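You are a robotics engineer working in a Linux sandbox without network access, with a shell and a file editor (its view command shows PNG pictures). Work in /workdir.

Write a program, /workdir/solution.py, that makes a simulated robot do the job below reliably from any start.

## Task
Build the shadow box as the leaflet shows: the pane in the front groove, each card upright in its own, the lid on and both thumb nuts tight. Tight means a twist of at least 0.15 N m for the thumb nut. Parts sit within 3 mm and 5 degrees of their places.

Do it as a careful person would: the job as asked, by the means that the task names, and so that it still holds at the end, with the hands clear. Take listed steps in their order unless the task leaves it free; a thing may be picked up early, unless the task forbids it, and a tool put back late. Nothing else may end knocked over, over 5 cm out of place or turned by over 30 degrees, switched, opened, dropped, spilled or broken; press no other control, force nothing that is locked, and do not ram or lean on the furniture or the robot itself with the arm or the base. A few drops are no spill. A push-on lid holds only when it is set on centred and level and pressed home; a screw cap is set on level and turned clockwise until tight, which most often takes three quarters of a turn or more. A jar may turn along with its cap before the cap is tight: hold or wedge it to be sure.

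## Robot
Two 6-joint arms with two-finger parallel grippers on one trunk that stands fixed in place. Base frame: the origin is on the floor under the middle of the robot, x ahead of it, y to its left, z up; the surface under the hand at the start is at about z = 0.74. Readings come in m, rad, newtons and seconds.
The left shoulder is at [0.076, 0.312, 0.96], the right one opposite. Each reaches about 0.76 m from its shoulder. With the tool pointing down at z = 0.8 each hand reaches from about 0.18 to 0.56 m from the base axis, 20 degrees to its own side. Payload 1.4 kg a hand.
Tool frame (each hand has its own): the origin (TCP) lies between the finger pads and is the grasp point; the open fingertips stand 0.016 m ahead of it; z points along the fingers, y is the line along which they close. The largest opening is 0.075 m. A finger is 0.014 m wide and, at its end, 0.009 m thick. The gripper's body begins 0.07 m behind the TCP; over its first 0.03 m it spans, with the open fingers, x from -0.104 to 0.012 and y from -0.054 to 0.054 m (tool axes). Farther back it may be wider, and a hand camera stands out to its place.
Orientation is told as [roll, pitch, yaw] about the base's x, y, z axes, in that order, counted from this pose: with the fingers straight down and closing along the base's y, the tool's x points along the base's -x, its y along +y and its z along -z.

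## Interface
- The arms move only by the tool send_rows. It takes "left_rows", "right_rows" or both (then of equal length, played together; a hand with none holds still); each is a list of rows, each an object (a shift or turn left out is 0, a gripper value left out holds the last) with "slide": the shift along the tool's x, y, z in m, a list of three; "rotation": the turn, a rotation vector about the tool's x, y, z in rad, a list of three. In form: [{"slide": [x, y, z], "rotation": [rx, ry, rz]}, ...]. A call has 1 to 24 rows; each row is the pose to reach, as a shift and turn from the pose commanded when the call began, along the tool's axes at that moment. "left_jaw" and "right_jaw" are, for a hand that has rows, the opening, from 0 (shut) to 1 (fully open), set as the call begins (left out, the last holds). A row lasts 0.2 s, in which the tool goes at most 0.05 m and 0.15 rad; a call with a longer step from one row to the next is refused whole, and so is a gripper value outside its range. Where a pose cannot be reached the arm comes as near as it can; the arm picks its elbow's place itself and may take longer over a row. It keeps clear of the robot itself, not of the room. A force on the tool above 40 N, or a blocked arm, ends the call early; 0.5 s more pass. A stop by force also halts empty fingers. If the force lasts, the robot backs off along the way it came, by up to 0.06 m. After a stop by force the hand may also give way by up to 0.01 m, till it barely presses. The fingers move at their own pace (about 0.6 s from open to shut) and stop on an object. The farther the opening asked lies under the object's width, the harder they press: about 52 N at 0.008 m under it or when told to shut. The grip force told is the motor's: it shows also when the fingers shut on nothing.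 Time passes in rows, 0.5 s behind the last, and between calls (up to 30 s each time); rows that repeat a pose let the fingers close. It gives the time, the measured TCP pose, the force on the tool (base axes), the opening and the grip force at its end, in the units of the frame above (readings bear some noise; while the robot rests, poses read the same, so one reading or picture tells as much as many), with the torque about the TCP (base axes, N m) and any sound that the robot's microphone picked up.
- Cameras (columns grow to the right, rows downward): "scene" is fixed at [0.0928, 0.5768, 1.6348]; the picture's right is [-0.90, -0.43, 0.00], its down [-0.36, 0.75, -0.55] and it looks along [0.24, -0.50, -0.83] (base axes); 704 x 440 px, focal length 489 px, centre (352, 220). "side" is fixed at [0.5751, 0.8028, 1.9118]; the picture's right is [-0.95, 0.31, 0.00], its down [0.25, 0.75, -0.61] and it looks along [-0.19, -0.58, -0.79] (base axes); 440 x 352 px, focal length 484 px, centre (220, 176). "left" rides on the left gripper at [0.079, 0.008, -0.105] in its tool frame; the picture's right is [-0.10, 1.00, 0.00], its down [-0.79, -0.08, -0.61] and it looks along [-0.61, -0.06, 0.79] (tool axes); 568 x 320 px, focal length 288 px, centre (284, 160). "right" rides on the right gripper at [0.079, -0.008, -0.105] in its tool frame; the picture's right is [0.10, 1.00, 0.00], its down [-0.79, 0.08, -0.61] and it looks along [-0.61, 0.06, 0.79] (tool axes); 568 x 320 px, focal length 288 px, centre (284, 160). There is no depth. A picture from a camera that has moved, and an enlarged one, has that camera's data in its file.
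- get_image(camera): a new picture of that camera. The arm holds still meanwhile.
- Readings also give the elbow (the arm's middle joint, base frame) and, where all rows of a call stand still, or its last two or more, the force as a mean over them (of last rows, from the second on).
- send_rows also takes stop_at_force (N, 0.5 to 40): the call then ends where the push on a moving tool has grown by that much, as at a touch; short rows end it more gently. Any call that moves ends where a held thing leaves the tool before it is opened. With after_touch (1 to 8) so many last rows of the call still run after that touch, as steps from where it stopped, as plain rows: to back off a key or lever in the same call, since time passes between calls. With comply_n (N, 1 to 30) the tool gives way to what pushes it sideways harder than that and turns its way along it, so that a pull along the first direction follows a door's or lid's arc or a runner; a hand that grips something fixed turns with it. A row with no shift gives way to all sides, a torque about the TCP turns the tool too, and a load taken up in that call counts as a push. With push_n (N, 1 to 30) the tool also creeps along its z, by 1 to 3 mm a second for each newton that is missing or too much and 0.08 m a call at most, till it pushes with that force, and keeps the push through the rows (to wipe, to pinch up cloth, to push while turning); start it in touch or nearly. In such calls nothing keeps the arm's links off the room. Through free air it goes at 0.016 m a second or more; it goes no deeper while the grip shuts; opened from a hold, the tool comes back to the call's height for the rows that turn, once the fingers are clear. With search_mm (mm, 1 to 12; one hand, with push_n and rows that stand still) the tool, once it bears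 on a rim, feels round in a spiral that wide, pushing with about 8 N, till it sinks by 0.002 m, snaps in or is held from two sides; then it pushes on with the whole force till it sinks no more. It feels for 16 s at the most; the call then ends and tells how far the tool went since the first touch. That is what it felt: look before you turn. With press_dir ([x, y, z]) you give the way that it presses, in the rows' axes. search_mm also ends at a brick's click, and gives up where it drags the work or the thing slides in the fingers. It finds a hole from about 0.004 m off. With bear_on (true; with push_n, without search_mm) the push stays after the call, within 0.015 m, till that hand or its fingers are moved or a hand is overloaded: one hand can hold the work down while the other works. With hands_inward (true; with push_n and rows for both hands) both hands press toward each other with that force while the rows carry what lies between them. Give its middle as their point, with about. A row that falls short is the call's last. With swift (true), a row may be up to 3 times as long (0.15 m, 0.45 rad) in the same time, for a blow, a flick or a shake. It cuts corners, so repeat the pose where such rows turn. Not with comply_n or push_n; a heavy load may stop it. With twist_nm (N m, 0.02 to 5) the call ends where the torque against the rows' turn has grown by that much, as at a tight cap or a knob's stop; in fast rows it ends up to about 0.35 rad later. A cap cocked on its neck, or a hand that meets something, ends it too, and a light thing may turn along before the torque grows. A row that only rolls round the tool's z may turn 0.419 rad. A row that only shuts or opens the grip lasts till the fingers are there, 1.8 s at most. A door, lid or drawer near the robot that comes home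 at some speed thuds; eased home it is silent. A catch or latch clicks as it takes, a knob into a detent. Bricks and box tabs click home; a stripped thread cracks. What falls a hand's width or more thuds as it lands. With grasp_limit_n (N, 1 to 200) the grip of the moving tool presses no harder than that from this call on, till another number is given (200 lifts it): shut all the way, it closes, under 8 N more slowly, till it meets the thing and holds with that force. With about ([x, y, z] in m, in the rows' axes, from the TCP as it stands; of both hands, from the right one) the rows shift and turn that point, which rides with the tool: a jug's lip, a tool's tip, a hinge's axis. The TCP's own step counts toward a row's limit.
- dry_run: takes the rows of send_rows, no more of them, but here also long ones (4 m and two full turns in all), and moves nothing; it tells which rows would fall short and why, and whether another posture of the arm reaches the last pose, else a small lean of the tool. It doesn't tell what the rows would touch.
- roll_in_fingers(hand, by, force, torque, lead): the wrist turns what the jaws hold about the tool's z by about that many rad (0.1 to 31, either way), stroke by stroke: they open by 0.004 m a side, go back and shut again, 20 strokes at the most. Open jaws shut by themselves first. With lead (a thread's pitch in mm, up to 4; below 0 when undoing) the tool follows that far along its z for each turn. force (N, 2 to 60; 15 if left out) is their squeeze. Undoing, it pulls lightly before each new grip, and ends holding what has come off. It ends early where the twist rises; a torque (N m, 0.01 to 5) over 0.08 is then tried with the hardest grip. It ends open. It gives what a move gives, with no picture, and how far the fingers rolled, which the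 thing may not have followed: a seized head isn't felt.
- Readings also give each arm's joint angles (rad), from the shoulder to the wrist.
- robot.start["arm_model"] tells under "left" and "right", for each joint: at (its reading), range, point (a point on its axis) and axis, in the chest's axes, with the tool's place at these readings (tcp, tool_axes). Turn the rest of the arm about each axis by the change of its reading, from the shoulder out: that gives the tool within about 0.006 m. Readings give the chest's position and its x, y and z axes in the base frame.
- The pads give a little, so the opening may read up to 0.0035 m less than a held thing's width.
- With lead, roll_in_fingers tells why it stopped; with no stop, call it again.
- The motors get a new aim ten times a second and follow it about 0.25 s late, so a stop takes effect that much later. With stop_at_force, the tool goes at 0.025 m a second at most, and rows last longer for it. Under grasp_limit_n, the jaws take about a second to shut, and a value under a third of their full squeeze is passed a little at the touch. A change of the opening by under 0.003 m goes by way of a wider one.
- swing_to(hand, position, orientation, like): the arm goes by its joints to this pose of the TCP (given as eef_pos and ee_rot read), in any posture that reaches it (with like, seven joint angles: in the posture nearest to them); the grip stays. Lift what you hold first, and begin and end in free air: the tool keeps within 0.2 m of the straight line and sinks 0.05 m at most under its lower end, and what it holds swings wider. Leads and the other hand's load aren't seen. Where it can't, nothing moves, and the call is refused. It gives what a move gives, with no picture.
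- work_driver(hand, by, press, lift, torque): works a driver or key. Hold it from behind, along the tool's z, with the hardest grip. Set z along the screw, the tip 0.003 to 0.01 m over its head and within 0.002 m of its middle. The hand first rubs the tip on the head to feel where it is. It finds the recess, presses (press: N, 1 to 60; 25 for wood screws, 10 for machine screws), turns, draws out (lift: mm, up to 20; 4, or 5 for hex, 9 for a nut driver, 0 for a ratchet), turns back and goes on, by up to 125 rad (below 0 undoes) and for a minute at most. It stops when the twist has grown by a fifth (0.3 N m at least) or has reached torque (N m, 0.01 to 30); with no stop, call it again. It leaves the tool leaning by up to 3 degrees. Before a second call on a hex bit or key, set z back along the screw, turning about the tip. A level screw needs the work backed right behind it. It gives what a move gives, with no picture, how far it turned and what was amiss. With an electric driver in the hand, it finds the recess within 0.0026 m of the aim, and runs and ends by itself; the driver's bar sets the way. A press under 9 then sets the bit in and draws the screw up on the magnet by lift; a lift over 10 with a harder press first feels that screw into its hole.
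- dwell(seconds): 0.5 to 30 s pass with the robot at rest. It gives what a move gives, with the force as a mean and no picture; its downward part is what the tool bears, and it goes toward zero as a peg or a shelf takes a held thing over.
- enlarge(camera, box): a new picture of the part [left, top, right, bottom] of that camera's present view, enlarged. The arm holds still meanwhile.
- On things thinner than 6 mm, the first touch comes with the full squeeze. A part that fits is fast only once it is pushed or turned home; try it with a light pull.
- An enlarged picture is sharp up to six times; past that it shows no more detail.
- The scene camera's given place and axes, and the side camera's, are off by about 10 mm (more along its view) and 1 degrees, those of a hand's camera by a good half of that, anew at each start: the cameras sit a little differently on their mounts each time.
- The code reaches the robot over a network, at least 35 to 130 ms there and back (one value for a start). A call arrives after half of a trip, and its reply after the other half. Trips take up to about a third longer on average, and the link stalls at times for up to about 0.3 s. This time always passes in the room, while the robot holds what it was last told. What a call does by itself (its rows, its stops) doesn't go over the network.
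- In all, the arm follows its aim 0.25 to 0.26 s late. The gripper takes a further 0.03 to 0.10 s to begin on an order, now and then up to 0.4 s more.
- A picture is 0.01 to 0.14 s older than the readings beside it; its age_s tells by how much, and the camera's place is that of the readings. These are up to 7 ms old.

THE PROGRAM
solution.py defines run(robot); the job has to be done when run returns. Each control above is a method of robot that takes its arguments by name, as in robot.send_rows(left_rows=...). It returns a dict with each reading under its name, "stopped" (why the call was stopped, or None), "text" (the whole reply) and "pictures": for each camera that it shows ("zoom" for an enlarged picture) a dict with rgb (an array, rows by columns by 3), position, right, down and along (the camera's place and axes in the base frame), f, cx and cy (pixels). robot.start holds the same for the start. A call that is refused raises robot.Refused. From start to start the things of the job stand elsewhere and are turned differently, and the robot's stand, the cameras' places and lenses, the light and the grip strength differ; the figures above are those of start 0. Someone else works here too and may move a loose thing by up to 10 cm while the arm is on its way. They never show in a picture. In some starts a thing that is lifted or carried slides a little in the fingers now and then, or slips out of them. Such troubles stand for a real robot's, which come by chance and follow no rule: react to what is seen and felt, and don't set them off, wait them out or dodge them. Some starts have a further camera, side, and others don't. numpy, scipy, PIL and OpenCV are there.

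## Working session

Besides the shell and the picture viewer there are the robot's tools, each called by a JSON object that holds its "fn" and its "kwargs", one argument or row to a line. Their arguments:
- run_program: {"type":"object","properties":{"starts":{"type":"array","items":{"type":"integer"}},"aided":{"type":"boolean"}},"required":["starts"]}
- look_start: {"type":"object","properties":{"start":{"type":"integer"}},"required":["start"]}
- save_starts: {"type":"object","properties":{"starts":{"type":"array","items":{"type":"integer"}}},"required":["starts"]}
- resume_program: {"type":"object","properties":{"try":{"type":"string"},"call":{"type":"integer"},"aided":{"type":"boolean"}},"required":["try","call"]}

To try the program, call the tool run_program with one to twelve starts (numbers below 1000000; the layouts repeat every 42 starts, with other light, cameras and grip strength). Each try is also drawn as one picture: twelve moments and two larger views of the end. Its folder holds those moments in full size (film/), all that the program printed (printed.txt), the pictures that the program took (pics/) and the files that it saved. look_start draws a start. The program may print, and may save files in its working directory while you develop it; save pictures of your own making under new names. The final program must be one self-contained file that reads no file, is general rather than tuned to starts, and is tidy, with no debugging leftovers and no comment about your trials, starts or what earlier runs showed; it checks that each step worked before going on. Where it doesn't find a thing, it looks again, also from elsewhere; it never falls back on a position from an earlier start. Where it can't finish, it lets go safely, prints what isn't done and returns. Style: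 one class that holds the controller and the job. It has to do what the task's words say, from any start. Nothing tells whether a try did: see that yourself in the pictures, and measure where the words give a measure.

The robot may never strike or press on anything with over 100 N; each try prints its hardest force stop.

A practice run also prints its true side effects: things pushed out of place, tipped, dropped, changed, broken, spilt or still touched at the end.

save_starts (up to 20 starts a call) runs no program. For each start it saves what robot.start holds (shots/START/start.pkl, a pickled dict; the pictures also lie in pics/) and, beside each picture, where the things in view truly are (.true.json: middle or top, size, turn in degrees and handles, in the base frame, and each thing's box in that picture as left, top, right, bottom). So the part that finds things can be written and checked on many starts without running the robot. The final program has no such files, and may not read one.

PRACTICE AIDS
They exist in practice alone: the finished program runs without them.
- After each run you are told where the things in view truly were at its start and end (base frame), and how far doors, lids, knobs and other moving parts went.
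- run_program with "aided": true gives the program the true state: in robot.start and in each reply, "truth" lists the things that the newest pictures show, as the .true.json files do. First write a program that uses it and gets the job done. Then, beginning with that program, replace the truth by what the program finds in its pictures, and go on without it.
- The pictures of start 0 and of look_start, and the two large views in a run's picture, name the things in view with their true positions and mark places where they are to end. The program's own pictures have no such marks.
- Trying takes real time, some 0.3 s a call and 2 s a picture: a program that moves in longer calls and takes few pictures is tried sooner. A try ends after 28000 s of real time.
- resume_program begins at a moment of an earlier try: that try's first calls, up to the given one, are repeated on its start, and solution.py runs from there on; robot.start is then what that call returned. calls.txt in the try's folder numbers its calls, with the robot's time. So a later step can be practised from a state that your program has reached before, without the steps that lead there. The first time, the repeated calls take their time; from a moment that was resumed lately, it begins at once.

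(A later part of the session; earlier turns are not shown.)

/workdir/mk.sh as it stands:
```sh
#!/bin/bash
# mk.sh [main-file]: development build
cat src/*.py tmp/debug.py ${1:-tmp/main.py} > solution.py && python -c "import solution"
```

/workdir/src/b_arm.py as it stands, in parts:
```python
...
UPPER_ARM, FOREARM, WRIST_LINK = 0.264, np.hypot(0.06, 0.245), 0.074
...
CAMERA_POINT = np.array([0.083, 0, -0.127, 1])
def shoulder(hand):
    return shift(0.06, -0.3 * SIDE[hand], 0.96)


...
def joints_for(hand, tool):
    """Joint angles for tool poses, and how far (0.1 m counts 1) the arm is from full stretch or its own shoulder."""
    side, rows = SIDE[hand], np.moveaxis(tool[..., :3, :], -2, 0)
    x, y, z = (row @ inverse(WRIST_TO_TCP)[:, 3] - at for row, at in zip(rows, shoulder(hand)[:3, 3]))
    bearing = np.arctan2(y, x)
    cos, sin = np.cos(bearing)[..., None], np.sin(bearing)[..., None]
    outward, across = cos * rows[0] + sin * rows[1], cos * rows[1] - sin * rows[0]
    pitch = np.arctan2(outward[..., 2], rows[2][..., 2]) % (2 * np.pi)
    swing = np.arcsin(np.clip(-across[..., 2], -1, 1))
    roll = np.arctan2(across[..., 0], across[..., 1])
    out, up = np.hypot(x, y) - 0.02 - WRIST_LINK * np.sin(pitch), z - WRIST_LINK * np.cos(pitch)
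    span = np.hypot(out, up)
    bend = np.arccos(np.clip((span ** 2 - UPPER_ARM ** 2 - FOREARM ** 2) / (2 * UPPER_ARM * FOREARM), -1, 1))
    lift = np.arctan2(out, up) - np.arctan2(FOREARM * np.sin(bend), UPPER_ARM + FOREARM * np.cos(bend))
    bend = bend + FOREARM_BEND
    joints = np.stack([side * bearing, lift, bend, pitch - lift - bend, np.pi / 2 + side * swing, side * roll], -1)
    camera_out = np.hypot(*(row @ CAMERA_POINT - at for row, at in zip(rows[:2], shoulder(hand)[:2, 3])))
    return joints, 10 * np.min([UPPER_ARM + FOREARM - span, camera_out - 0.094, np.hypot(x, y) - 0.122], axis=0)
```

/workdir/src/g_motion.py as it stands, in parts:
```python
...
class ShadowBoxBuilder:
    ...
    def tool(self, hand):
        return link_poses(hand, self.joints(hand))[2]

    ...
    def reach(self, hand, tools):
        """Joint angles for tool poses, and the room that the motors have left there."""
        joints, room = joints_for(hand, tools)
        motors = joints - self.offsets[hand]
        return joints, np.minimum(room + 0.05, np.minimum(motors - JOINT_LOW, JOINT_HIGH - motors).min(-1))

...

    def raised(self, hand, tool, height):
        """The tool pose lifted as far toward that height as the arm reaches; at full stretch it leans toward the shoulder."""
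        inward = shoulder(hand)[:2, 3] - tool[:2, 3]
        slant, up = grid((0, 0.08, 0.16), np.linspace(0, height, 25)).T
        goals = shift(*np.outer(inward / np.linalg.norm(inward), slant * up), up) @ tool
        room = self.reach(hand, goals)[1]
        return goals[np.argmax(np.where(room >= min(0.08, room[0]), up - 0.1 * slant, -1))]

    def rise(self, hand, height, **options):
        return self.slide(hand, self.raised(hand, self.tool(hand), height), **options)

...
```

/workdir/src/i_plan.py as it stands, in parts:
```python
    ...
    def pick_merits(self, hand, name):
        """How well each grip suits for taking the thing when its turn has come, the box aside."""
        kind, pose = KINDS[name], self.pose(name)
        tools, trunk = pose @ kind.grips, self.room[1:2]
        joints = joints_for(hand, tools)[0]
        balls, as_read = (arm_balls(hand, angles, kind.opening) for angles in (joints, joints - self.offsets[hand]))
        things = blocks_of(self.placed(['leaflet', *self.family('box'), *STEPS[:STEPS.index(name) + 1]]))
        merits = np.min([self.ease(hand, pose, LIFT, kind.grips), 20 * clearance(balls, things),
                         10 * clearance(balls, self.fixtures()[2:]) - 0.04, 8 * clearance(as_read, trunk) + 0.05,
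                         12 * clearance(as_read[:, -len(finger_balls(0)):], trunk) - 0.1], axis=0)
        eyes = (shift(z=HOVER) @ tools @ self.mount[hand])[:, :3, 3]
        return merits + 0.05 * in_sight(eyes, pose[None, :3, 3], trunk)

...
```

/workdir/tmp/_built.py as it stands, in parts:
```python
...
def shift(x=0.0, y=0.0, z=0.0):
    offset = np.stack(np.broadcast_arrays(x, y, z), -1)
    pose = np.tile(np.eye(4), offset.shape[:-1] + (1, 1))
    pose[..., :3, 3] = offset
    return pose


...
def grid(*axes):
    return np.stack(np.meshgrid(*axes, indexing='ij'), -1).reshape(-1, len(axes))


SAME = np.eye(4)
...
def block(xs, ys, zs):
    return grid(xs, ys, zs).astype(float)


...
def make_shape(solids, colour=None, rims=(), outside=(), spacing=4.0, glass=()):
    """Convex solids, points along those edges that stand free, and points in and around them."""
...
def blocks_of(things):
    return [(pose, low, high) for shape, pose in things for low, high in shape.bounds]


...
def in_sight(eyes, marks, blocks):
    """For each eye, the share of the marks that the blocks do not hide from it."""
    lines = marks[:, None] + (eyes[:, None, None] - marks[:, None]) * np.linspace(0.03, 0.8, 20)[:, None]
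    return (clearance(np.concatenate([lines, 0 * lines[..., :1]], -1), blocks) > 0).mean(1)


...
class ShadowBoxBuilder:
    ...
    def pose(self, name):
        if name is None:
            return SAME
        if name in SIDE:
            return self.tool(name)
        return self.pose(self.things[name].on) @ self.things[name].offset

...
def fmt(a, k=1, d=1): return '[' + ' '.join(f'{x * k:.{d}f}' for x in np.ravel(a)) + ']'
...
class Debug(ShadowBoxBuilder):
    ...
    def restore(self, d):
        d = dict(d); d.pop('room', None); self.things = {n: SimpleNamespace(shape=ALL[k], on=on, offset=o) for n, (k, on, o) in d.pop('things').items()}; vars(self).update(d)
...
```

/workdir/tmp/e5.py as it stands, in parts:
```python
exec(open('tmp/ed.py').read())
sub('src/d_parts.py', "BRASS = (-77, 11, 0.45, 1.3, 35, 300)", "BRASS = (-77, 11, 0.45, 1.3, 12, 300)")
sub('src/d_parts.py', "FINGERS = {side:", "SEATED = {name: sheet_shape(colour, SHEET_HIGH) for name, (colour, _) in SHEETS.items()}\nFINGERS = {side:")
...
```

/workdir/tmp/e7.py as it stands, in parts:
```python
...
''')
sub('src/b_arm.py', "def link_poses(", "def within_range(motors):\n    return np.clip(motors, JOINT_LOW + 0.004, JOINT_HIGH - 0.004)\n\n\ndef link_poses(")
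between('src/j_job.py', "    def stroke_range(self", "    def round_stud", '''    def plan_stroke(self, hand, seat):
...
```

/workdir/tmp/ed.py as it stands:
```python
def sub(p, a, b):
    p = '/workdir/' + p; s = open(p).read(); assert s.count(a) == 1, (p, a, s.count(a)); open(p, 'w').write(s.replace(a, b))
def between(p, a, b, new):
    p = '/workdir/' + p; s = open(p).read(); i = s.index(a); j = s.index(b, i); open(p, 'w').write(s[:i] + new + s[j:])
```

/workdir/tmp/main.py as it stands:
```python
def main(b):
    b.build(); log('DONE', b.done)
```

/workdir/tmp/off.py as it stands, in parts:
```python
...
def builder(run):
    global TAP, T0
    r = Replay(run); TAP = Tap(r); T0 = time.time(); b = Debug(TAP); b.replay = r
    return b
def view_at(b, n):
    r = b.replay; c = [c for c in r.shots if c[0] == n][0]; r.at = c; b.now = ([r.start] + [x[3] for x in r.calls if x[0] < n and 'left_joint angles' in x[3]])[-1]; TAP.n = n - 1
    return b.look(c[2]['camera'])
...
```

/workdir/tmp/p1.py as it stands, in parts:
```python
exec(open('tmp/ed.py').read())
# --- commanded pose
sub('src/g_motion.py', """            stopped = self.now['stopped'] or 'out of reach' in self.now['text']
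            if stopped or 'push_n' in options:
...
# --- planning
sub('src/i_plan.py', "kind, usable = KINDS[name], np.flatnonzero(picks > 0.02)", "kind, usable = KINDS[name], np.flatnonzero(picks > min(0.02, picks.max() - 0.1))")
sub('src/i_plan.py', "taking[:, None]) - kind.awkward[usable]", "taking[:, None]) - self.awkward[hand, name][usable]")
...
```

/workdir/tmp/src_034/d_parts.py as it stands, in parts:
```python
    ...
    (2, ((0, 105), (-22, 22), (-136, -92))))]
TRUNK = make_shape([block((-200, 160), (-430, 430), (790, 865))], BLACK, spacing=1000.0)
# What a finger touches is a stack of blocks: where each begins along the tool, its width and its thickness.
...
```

View /workdir/tmp/a.png

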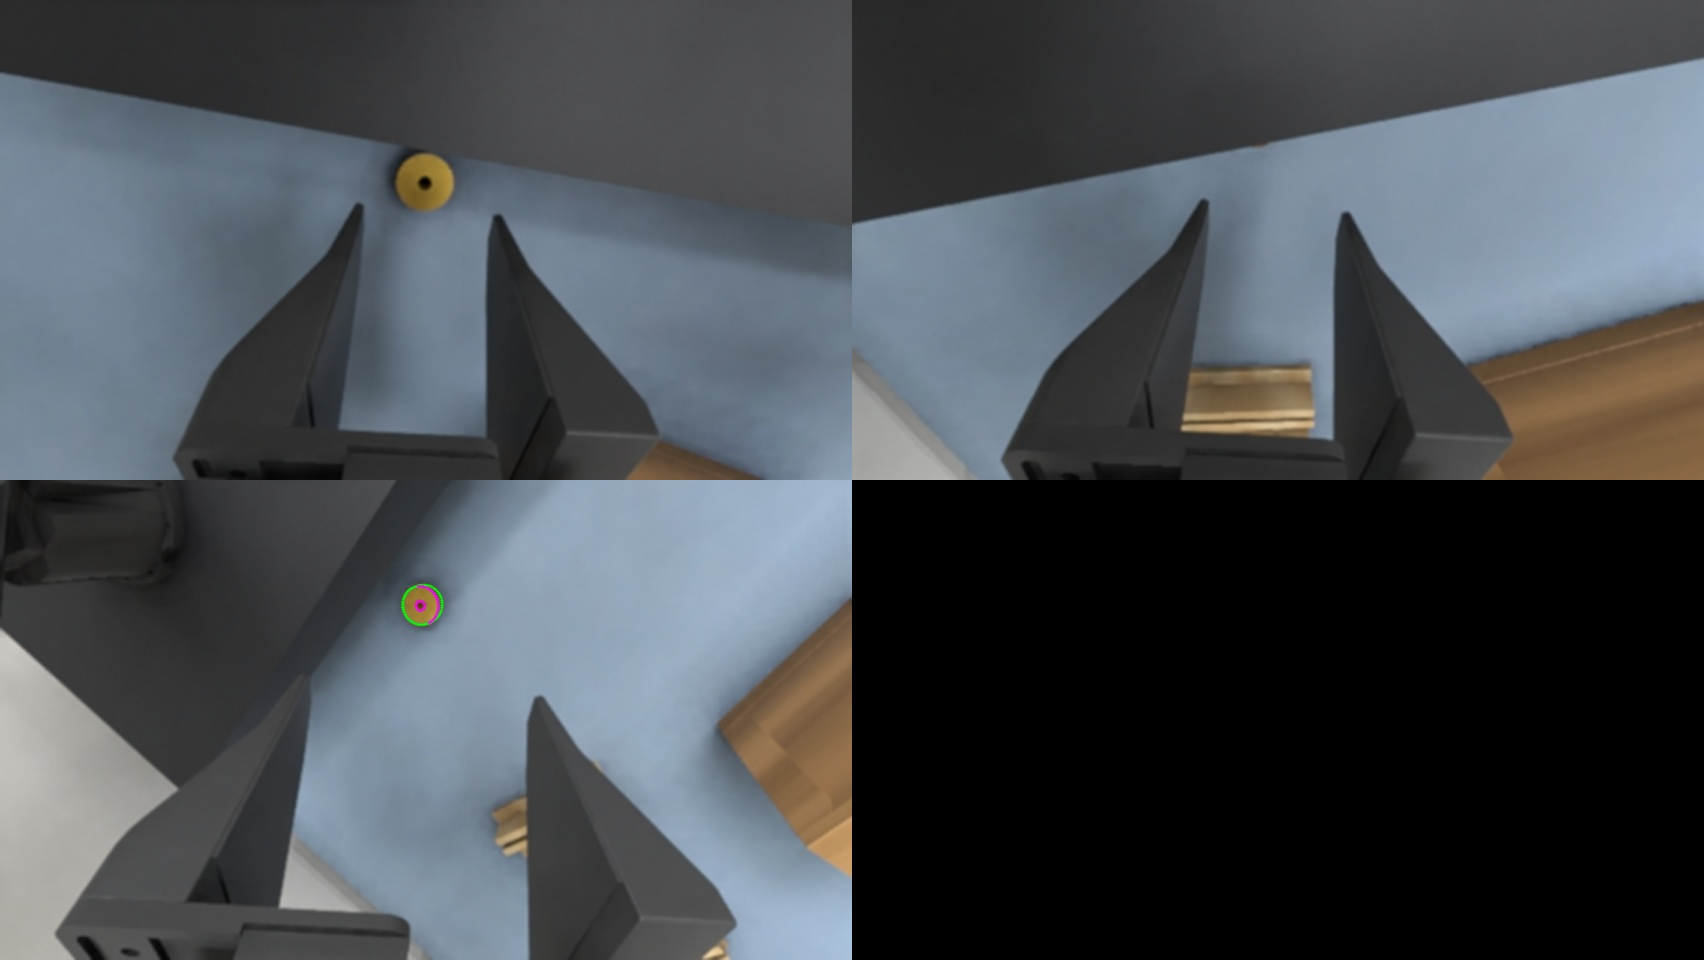

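```bash
cd /workdir; cat > tmp/t3.py <<'E'
exec(open('/workdir/tmp/off.py').read())
for run, n, pts in (('030_start22', 454, ((0, 72), (425, 154), (851, 225))), ('038_start64', 500, ((0, 223), (408, 144), (851, 58))), ('038_start64', 503, ((545, 0), (310, 265), (450, 0), (230, 260)))):
    b = builder('/workdir/runs/' + run); k = max(k for k in b.replay.states if k <= n); b.restore(b.replay.states[k]); v = view_at(b, n)
    print(run, n, v.pose[:3, 3])
    for p in pts:
        d = v.pose[:3, :3] @ np.r_[((np.array(p) + .5) / 1.5 - .5 - v.centre) / v.f, 1]
        print('   ', [fmt(v.pose[:3, 3] + d * (z - v.pose[2, 3]) / d[2], 1, 3) for z in (0.865, 0.85, 0.83, 0.79)])
E
python tmp/t3.py
```

```text
030_start22 454 [ 0.1406 -0.2795  0.9524]
    ['[0.143 -0.355 0.865]', '[0.143 -0.368 0.850]', '[0.143 -0.385 0.830]', '[0.144 -0.420 0.790]']
    ['[0.146 -0.276 0.865]', '[0.147 -0.275 0.850]', '[0.148 -0.274 0.830]', '[0.150 -0.272 0.790]']
    ['[0.147 -0.183 0.865]', '[0.148 -0.166 0.850]', '[0.150 -0.144 0.830]', '[0.153 -0.099 0.790]']
038_start64 500 [ 0.1205 -0.2549  0.9399]
    ['[0.140 -0.340 0.865]', '[0.144 -0.357 0.850]', '[0.149 -0.380 0.830]', '[0.160 -0.425 0.790]']
    ['[0.143 -0.261 0.865]', '[0.148 -0.262 0.850]', '[0.154 -0.264 0.830]', '[0.166 -0.267 0.790]']
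    ['[0.146 -0.186 0.865]', '[0.151 -0.172 0.850]', '[0.158 -0.154 0.830]', '[0.171 -0.117 0.790]']
038_start64 503 [ 0.2174 -0.1786  1.0372]
    ['[0.194 -0.172 0.865]', '[0.192 -0.171 0.850]', '[0.190 -0.170 0.830]', '[0.184 -0.169 0.790]']
    ['[0.183 -0.329 0.865]', '[0.180 -0.342 0.850]', '[0.176 -0.359 0.830]', '[0.168 -0.394 0.790]']
    ['[0.167 -0.192 0.865]', '[0.163 -0.193 0.850]', '[0.157 -0.194 0.830]', '[0.145 -0.197 0.790]']
    ['[0.146 -0.364 0.865]', '[0.139 -0.380 0.850]', '[0.131 -0.402 0.830]', '[0.114 -0.445 0.790]']
```

```bash
cd /workdir; python - <<'E'
exec(open('tmp/ed.py').read())
between('src/b_arm.py',"    camera_out = ","    return joints, 10","""    camera = np.linalg.norm((tool @ CAMERA_POINT)[..., :3] - shoulder(hand)[:3, 3] - [0, 0, 0.012], axis=-1) - 0.094
    wrist = np.hypot(np.hypot(x, y), z / 2) - 0.136
""")
sub('src/b_arm.py',"np.min([UPPER_ARM + FOREARM - span, camera_out - 0.094, np.hypot(x, y) - 0.122], axis=0)","np.min([UPPER_ARM + FOREARM - span, camera, wrist], axis=0)")
between('src/g_motion.py',"    def raised(","    def rise(",'''    def raised(self, hand, tool, height):
        """The tool pose lifted as far toward that height as the arm reaches, if need be slanting to or from the shoulder."""
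        inward = shoulder(hand)[:2, 3] - tool[:2, 3]
        slant, up = grid((0, 0.08, 0.16, -0.2, -0.4), np.linspace(0, height, 25)).T
        goals = shift(*np.outer(inward / np.linalg.norm(inward), slant * up), up) @ tool
        room = np.minimum.accumulate(self.reach(hand, goals)[1].reshape(-1, 25), axis=1).ravel()
        return goals[np.argmax(np.where(room >= min(0.08, room[0]), up - np.maximum(0.1 * slant, -0.02 * slant), -1))]

''')
sub('src/d_parts.py',"TRUNK = make_shape([block((-200, 160),","TRUNK = make_shape([block((-200, 147),")
sub('src/i_plan.py',"in_sight(eyes, pose[None, :3, 3], trunk)","in_sight(eyes, pose[None, :3, 3], blocks_of([(TRUNK, SAME)]))")
E
grep -n "def hidden_by" -A14 src/*.py | head -40; python tmp/t2.py 038_start64 'second nut' 0.172 -0.271 | tail -7
(python tmp/pl.py 0 > tmp/pl0.txt 2>&1 &  sleep 2; python tmp/pl.py 1 > tmp/pl1.txt 2>&1; wait); sort -n tmp/pl0.txt tmp/pl1.txt
```

```text
src/c_shapes.py:88:def hidden_by(shape, pose, eye, points):
src/c_shapes.py-89-    """Whether the shape lies between the eye and each point."""
src/c_shapes.py-90-    local = inverse(pose)
src/c_shapes.py-91-    eye, lines = apply(local, eye), (points - eye) @ local[:3, :3].T
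src/c_shapes.py-92-    hidden = np.zeros(len(points), bool)
src/c_shapes.py-93-    for planes in shape.screens:
src/c_shapes.py-94-        room = -(planes[:, :3] @ eye + planes[:, 3]) - 0.03 * MM
src/c_shapes.py-95-        rate = lines @ planes[:, :3].T
src/c_shapes.py-96-        with np.errstate(divide='ignore', invalid='ignore'):
src/c_shapes.py-97-            at = room / rate
src/c_shapes.py-98-        enter = np.where(rate < 0, at, 0).max(1)
src/c_shapes.py-99-        leave = np.where(rate >= 0, at, 1).min(1)
src/c_shapes.py-100-        hidden |= enter < np.minimum(leave, 1)
src/c_shapes.py-101-    return hidden
right ease things fixt trunk trunkf box place
   -18 23 [0.14 0.65 0.96 0.07 0.07 1.32 0.04]
   2 23 [0.11 0.60 0.96 0.07 0.14 0.39 0.04]
   -18 17 [0.03 0.86 0.96 0.01 0.08 1.34 0.17]
   2 17 [-0.04 0.76 0.96 0.01 0.15 0.59 0.17]
   -38 17 [0.13 0.73 0.96 0.02 -0.04 2.05 0.17]
   -38 23 [0.19 0.61 0.96 0.07 -0.04 2.05 0.04]
0 <b> l19/-30 r20/-30 l20/-30 r20/-30 l20/-30 r19/-30 l16/-42 r16/-42 l15/-10 l16/-0@0.338 r16/-0@0.303 9s
1 <b> l23/-10 r19/-30 l23/-10 r21/12 l23/-20 r24/12 l19/-30 r24/12 l22/12 r22/10@0.252 r20/-0@0.257 17s
2 <p> <b> l11/-42 r24/12 l16/-30 r24/-10 r20/-30 r24/12 l16/-42 r24/12 r25/-0 r25/-0@0.355 r25/-0@0.332 7s
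3 <v> <b> <b> l20/-20 r13/-30!44 l17/-30 r24/-10 l13/-30 r24/-10 l6/-30 r24/-10 r25/-0 r5/23@0.378 r17/-0@0.352 11s
4 <v> <p> l19/-30 r20/-20 l20/-30 r20/-30 l20/-30 r18/-30 l16/-42 r16/-42 l23/-20 r22/-0@0.281 l15/-0@0.289 3s
5 <v> <b> r15/-42 r16/-42 r15/-42 r23/-10 r15/-30 r24/-10 r15/-42 r24/-10 l20/-30 r25/-0@0.331 r22/-0@0.286 11s
6 <b> l13/-30 r20/12 l21/-20 r23/12 l23/-20 r20/-30 l23/-20 r16/-30 l20/12 r25/-0@0.283 r17/-0@0.337 7s
7 <p> <b> l22/-20 r24/-10 l23/-20 r24/-10 l23/-20 r23/-20 l22/-20 r23/-20 l24/-10 r22/-13@0.355 r22/-0@0.290 12s
8 <b> l20/-30 r23/-20 l19/-30 r23/-20 r23/-20 r23/-20 r20/-30 r20/-30 r21/-0 r25/-0@0.408 r22/-0@0.235 11s
9 <b> l20/-30 r20/12 l22/-20 r24/12 l22/-20 r24/12 l20/-20 r24/12 r21/-10 r25/-0@0.341 r25/-0@0.285 9s
10 <b> l15/-42 r23/12 l16/-42 r23/-20 l19/-30 r23/-20 l20/-30 r24/-10 l15/-30 r25/-0@0.266 r20/-0@0.452 10s
12 <b> l24/-10 r23/-20 l23/-10 r23/-20 l22/-20 r23/-10 r22/-20 r23/-10 l17/12 r20/-0@0.258 r9/17@0.189 10s
13 <b> l23/-20 r20/-30 l23/-20 r24/12 r20/-30 r24/12 r16/-42 r24/12 l20/12 r21/10@0.260 r19/-0@0.229 14s
14 <b> l15/-30 r24/-10 l19/-30 r23/-10 r20/-30 r23/-20 l22/-20 r23/-20 l18/12 r21/-0@0.253 r14/17@0.205 16s
15 <b> l14/-42 r15/-42 l22/-20 r20/-30 l21/-20 r23/-20 l15/-20 r23/-20 l19/-30 r18/-0@0.383 r17/10@0.303 11s
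16 r15/-42 r24/-10 r15/-42 r24/-10 l14/-20 r24/12 l20/-20 r23/-20 r18/-0 r23/-0@0.233 r17/17@0.213 2s
17 <b> l14/12!44 r24/-10 l20/-20 r24/-10 r16/-42 r24/-10 r14/-42 r24/-10 l15/-0 r23/10@0.232 r23/-0@0.259 18s
18 <b> l23/-20 r23/12 l22/-20 r24/12 r23/-20 r24/12 r22/-20 r24/-10 l24/12 r25/-0@0.240 r23/10@0.229 11s
19 <v> <p> l20/-30 r22/-20 l22/-20 r24/-10 l23/-20 r23/-20 l23/-20 r23/-20 l23/-10 r18/10@0.349 r22/-0@0.329 4s
20 <p> <b> l19/-30 r19/-30 l20/-30 r23/-20 l21/-20 r24/-10 l21/-20 r24/-10 r25/-0 r25/-0@0.395 r25/-0@0.358 12s
21 <b> l23/-20 r22/12 l23/-20 r24/12 r23/-20 r24/12 r20/-30 r24/-10 l22/12 r25/-0@0.274 r21/10@0.222 9s
22 <b> l20/-30 r24/-10 l20/-30 r24/-10 r23/-10 r24/-10 r19/-30 r24/-10 r18/12 r25/-0@0.229 r3/23@0.178 30s
23 <v> <b> l20/-30 r15/-30 l23/-20 r19/-30 l23/-20 r23/-20 l24/-10 r23/-20 l25/-0 r25/-0@0.437 l22/-13@0.358 10s
24 l13/-30 r23/12 l19/-30 r20/-30 l20/-30 r17/-30 l20/-30 r14/-42 r11/-0 r25/-0@0.259 r21/-0@0.308 2s
25 <b> r12/-42 r24/12 l18/-20 r24/12 l22/-20 r24/12 l22/-20 r20/-30 l18/12 r20/-0@0.263 r8/17@0.191 29s
26 <p> <b> l16/-42 r20/-30 l17/-30 r15/-30 l20/-30 r21/-20 l20/-30 r23/-20 l20/-20 r25/-0@0.318 l11/-0@0.297 9s
27 r15/-42 r24/-10 r19/-30 r24/-10 r23/-20 r23/-10 r22/-20 r23/-20 r20/-0 r22/10@0.309 r22/-0@0.319 2s
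28 <b> l14/-42 r16/-42 l16/-42 r18/-30 l20/-30 r20/-30 l20/-30 r20/-30 l23/-20 l10/-0@0.352 r15/-0@0.302 13s
29 <v> <b> l22/-20 r24/-10 l23/-20 r23/12 l23/-20 r23/12 l23/-20 r23/12 l24/-10 r25/-0@0.252 r25/-0@0.266 15s
30 <b> l22/-20 r23/-10 l23/-10 r24/-10 l23/-10 r23/-20 l24/-10 r23/-20 l19/12 r25/-0@0.234 r20/-0@0.226 7s
31 <b> l21/-20 r23/-20 l23/-20 r23/-20 l23/-10 r24/-10 l23/-20 r24/-10 l21/-0 r23/-0@0.270 r23/10@0.223 16s
```

```bash
cd /workdir; ./mk.sh
```

```text
(no output)
```

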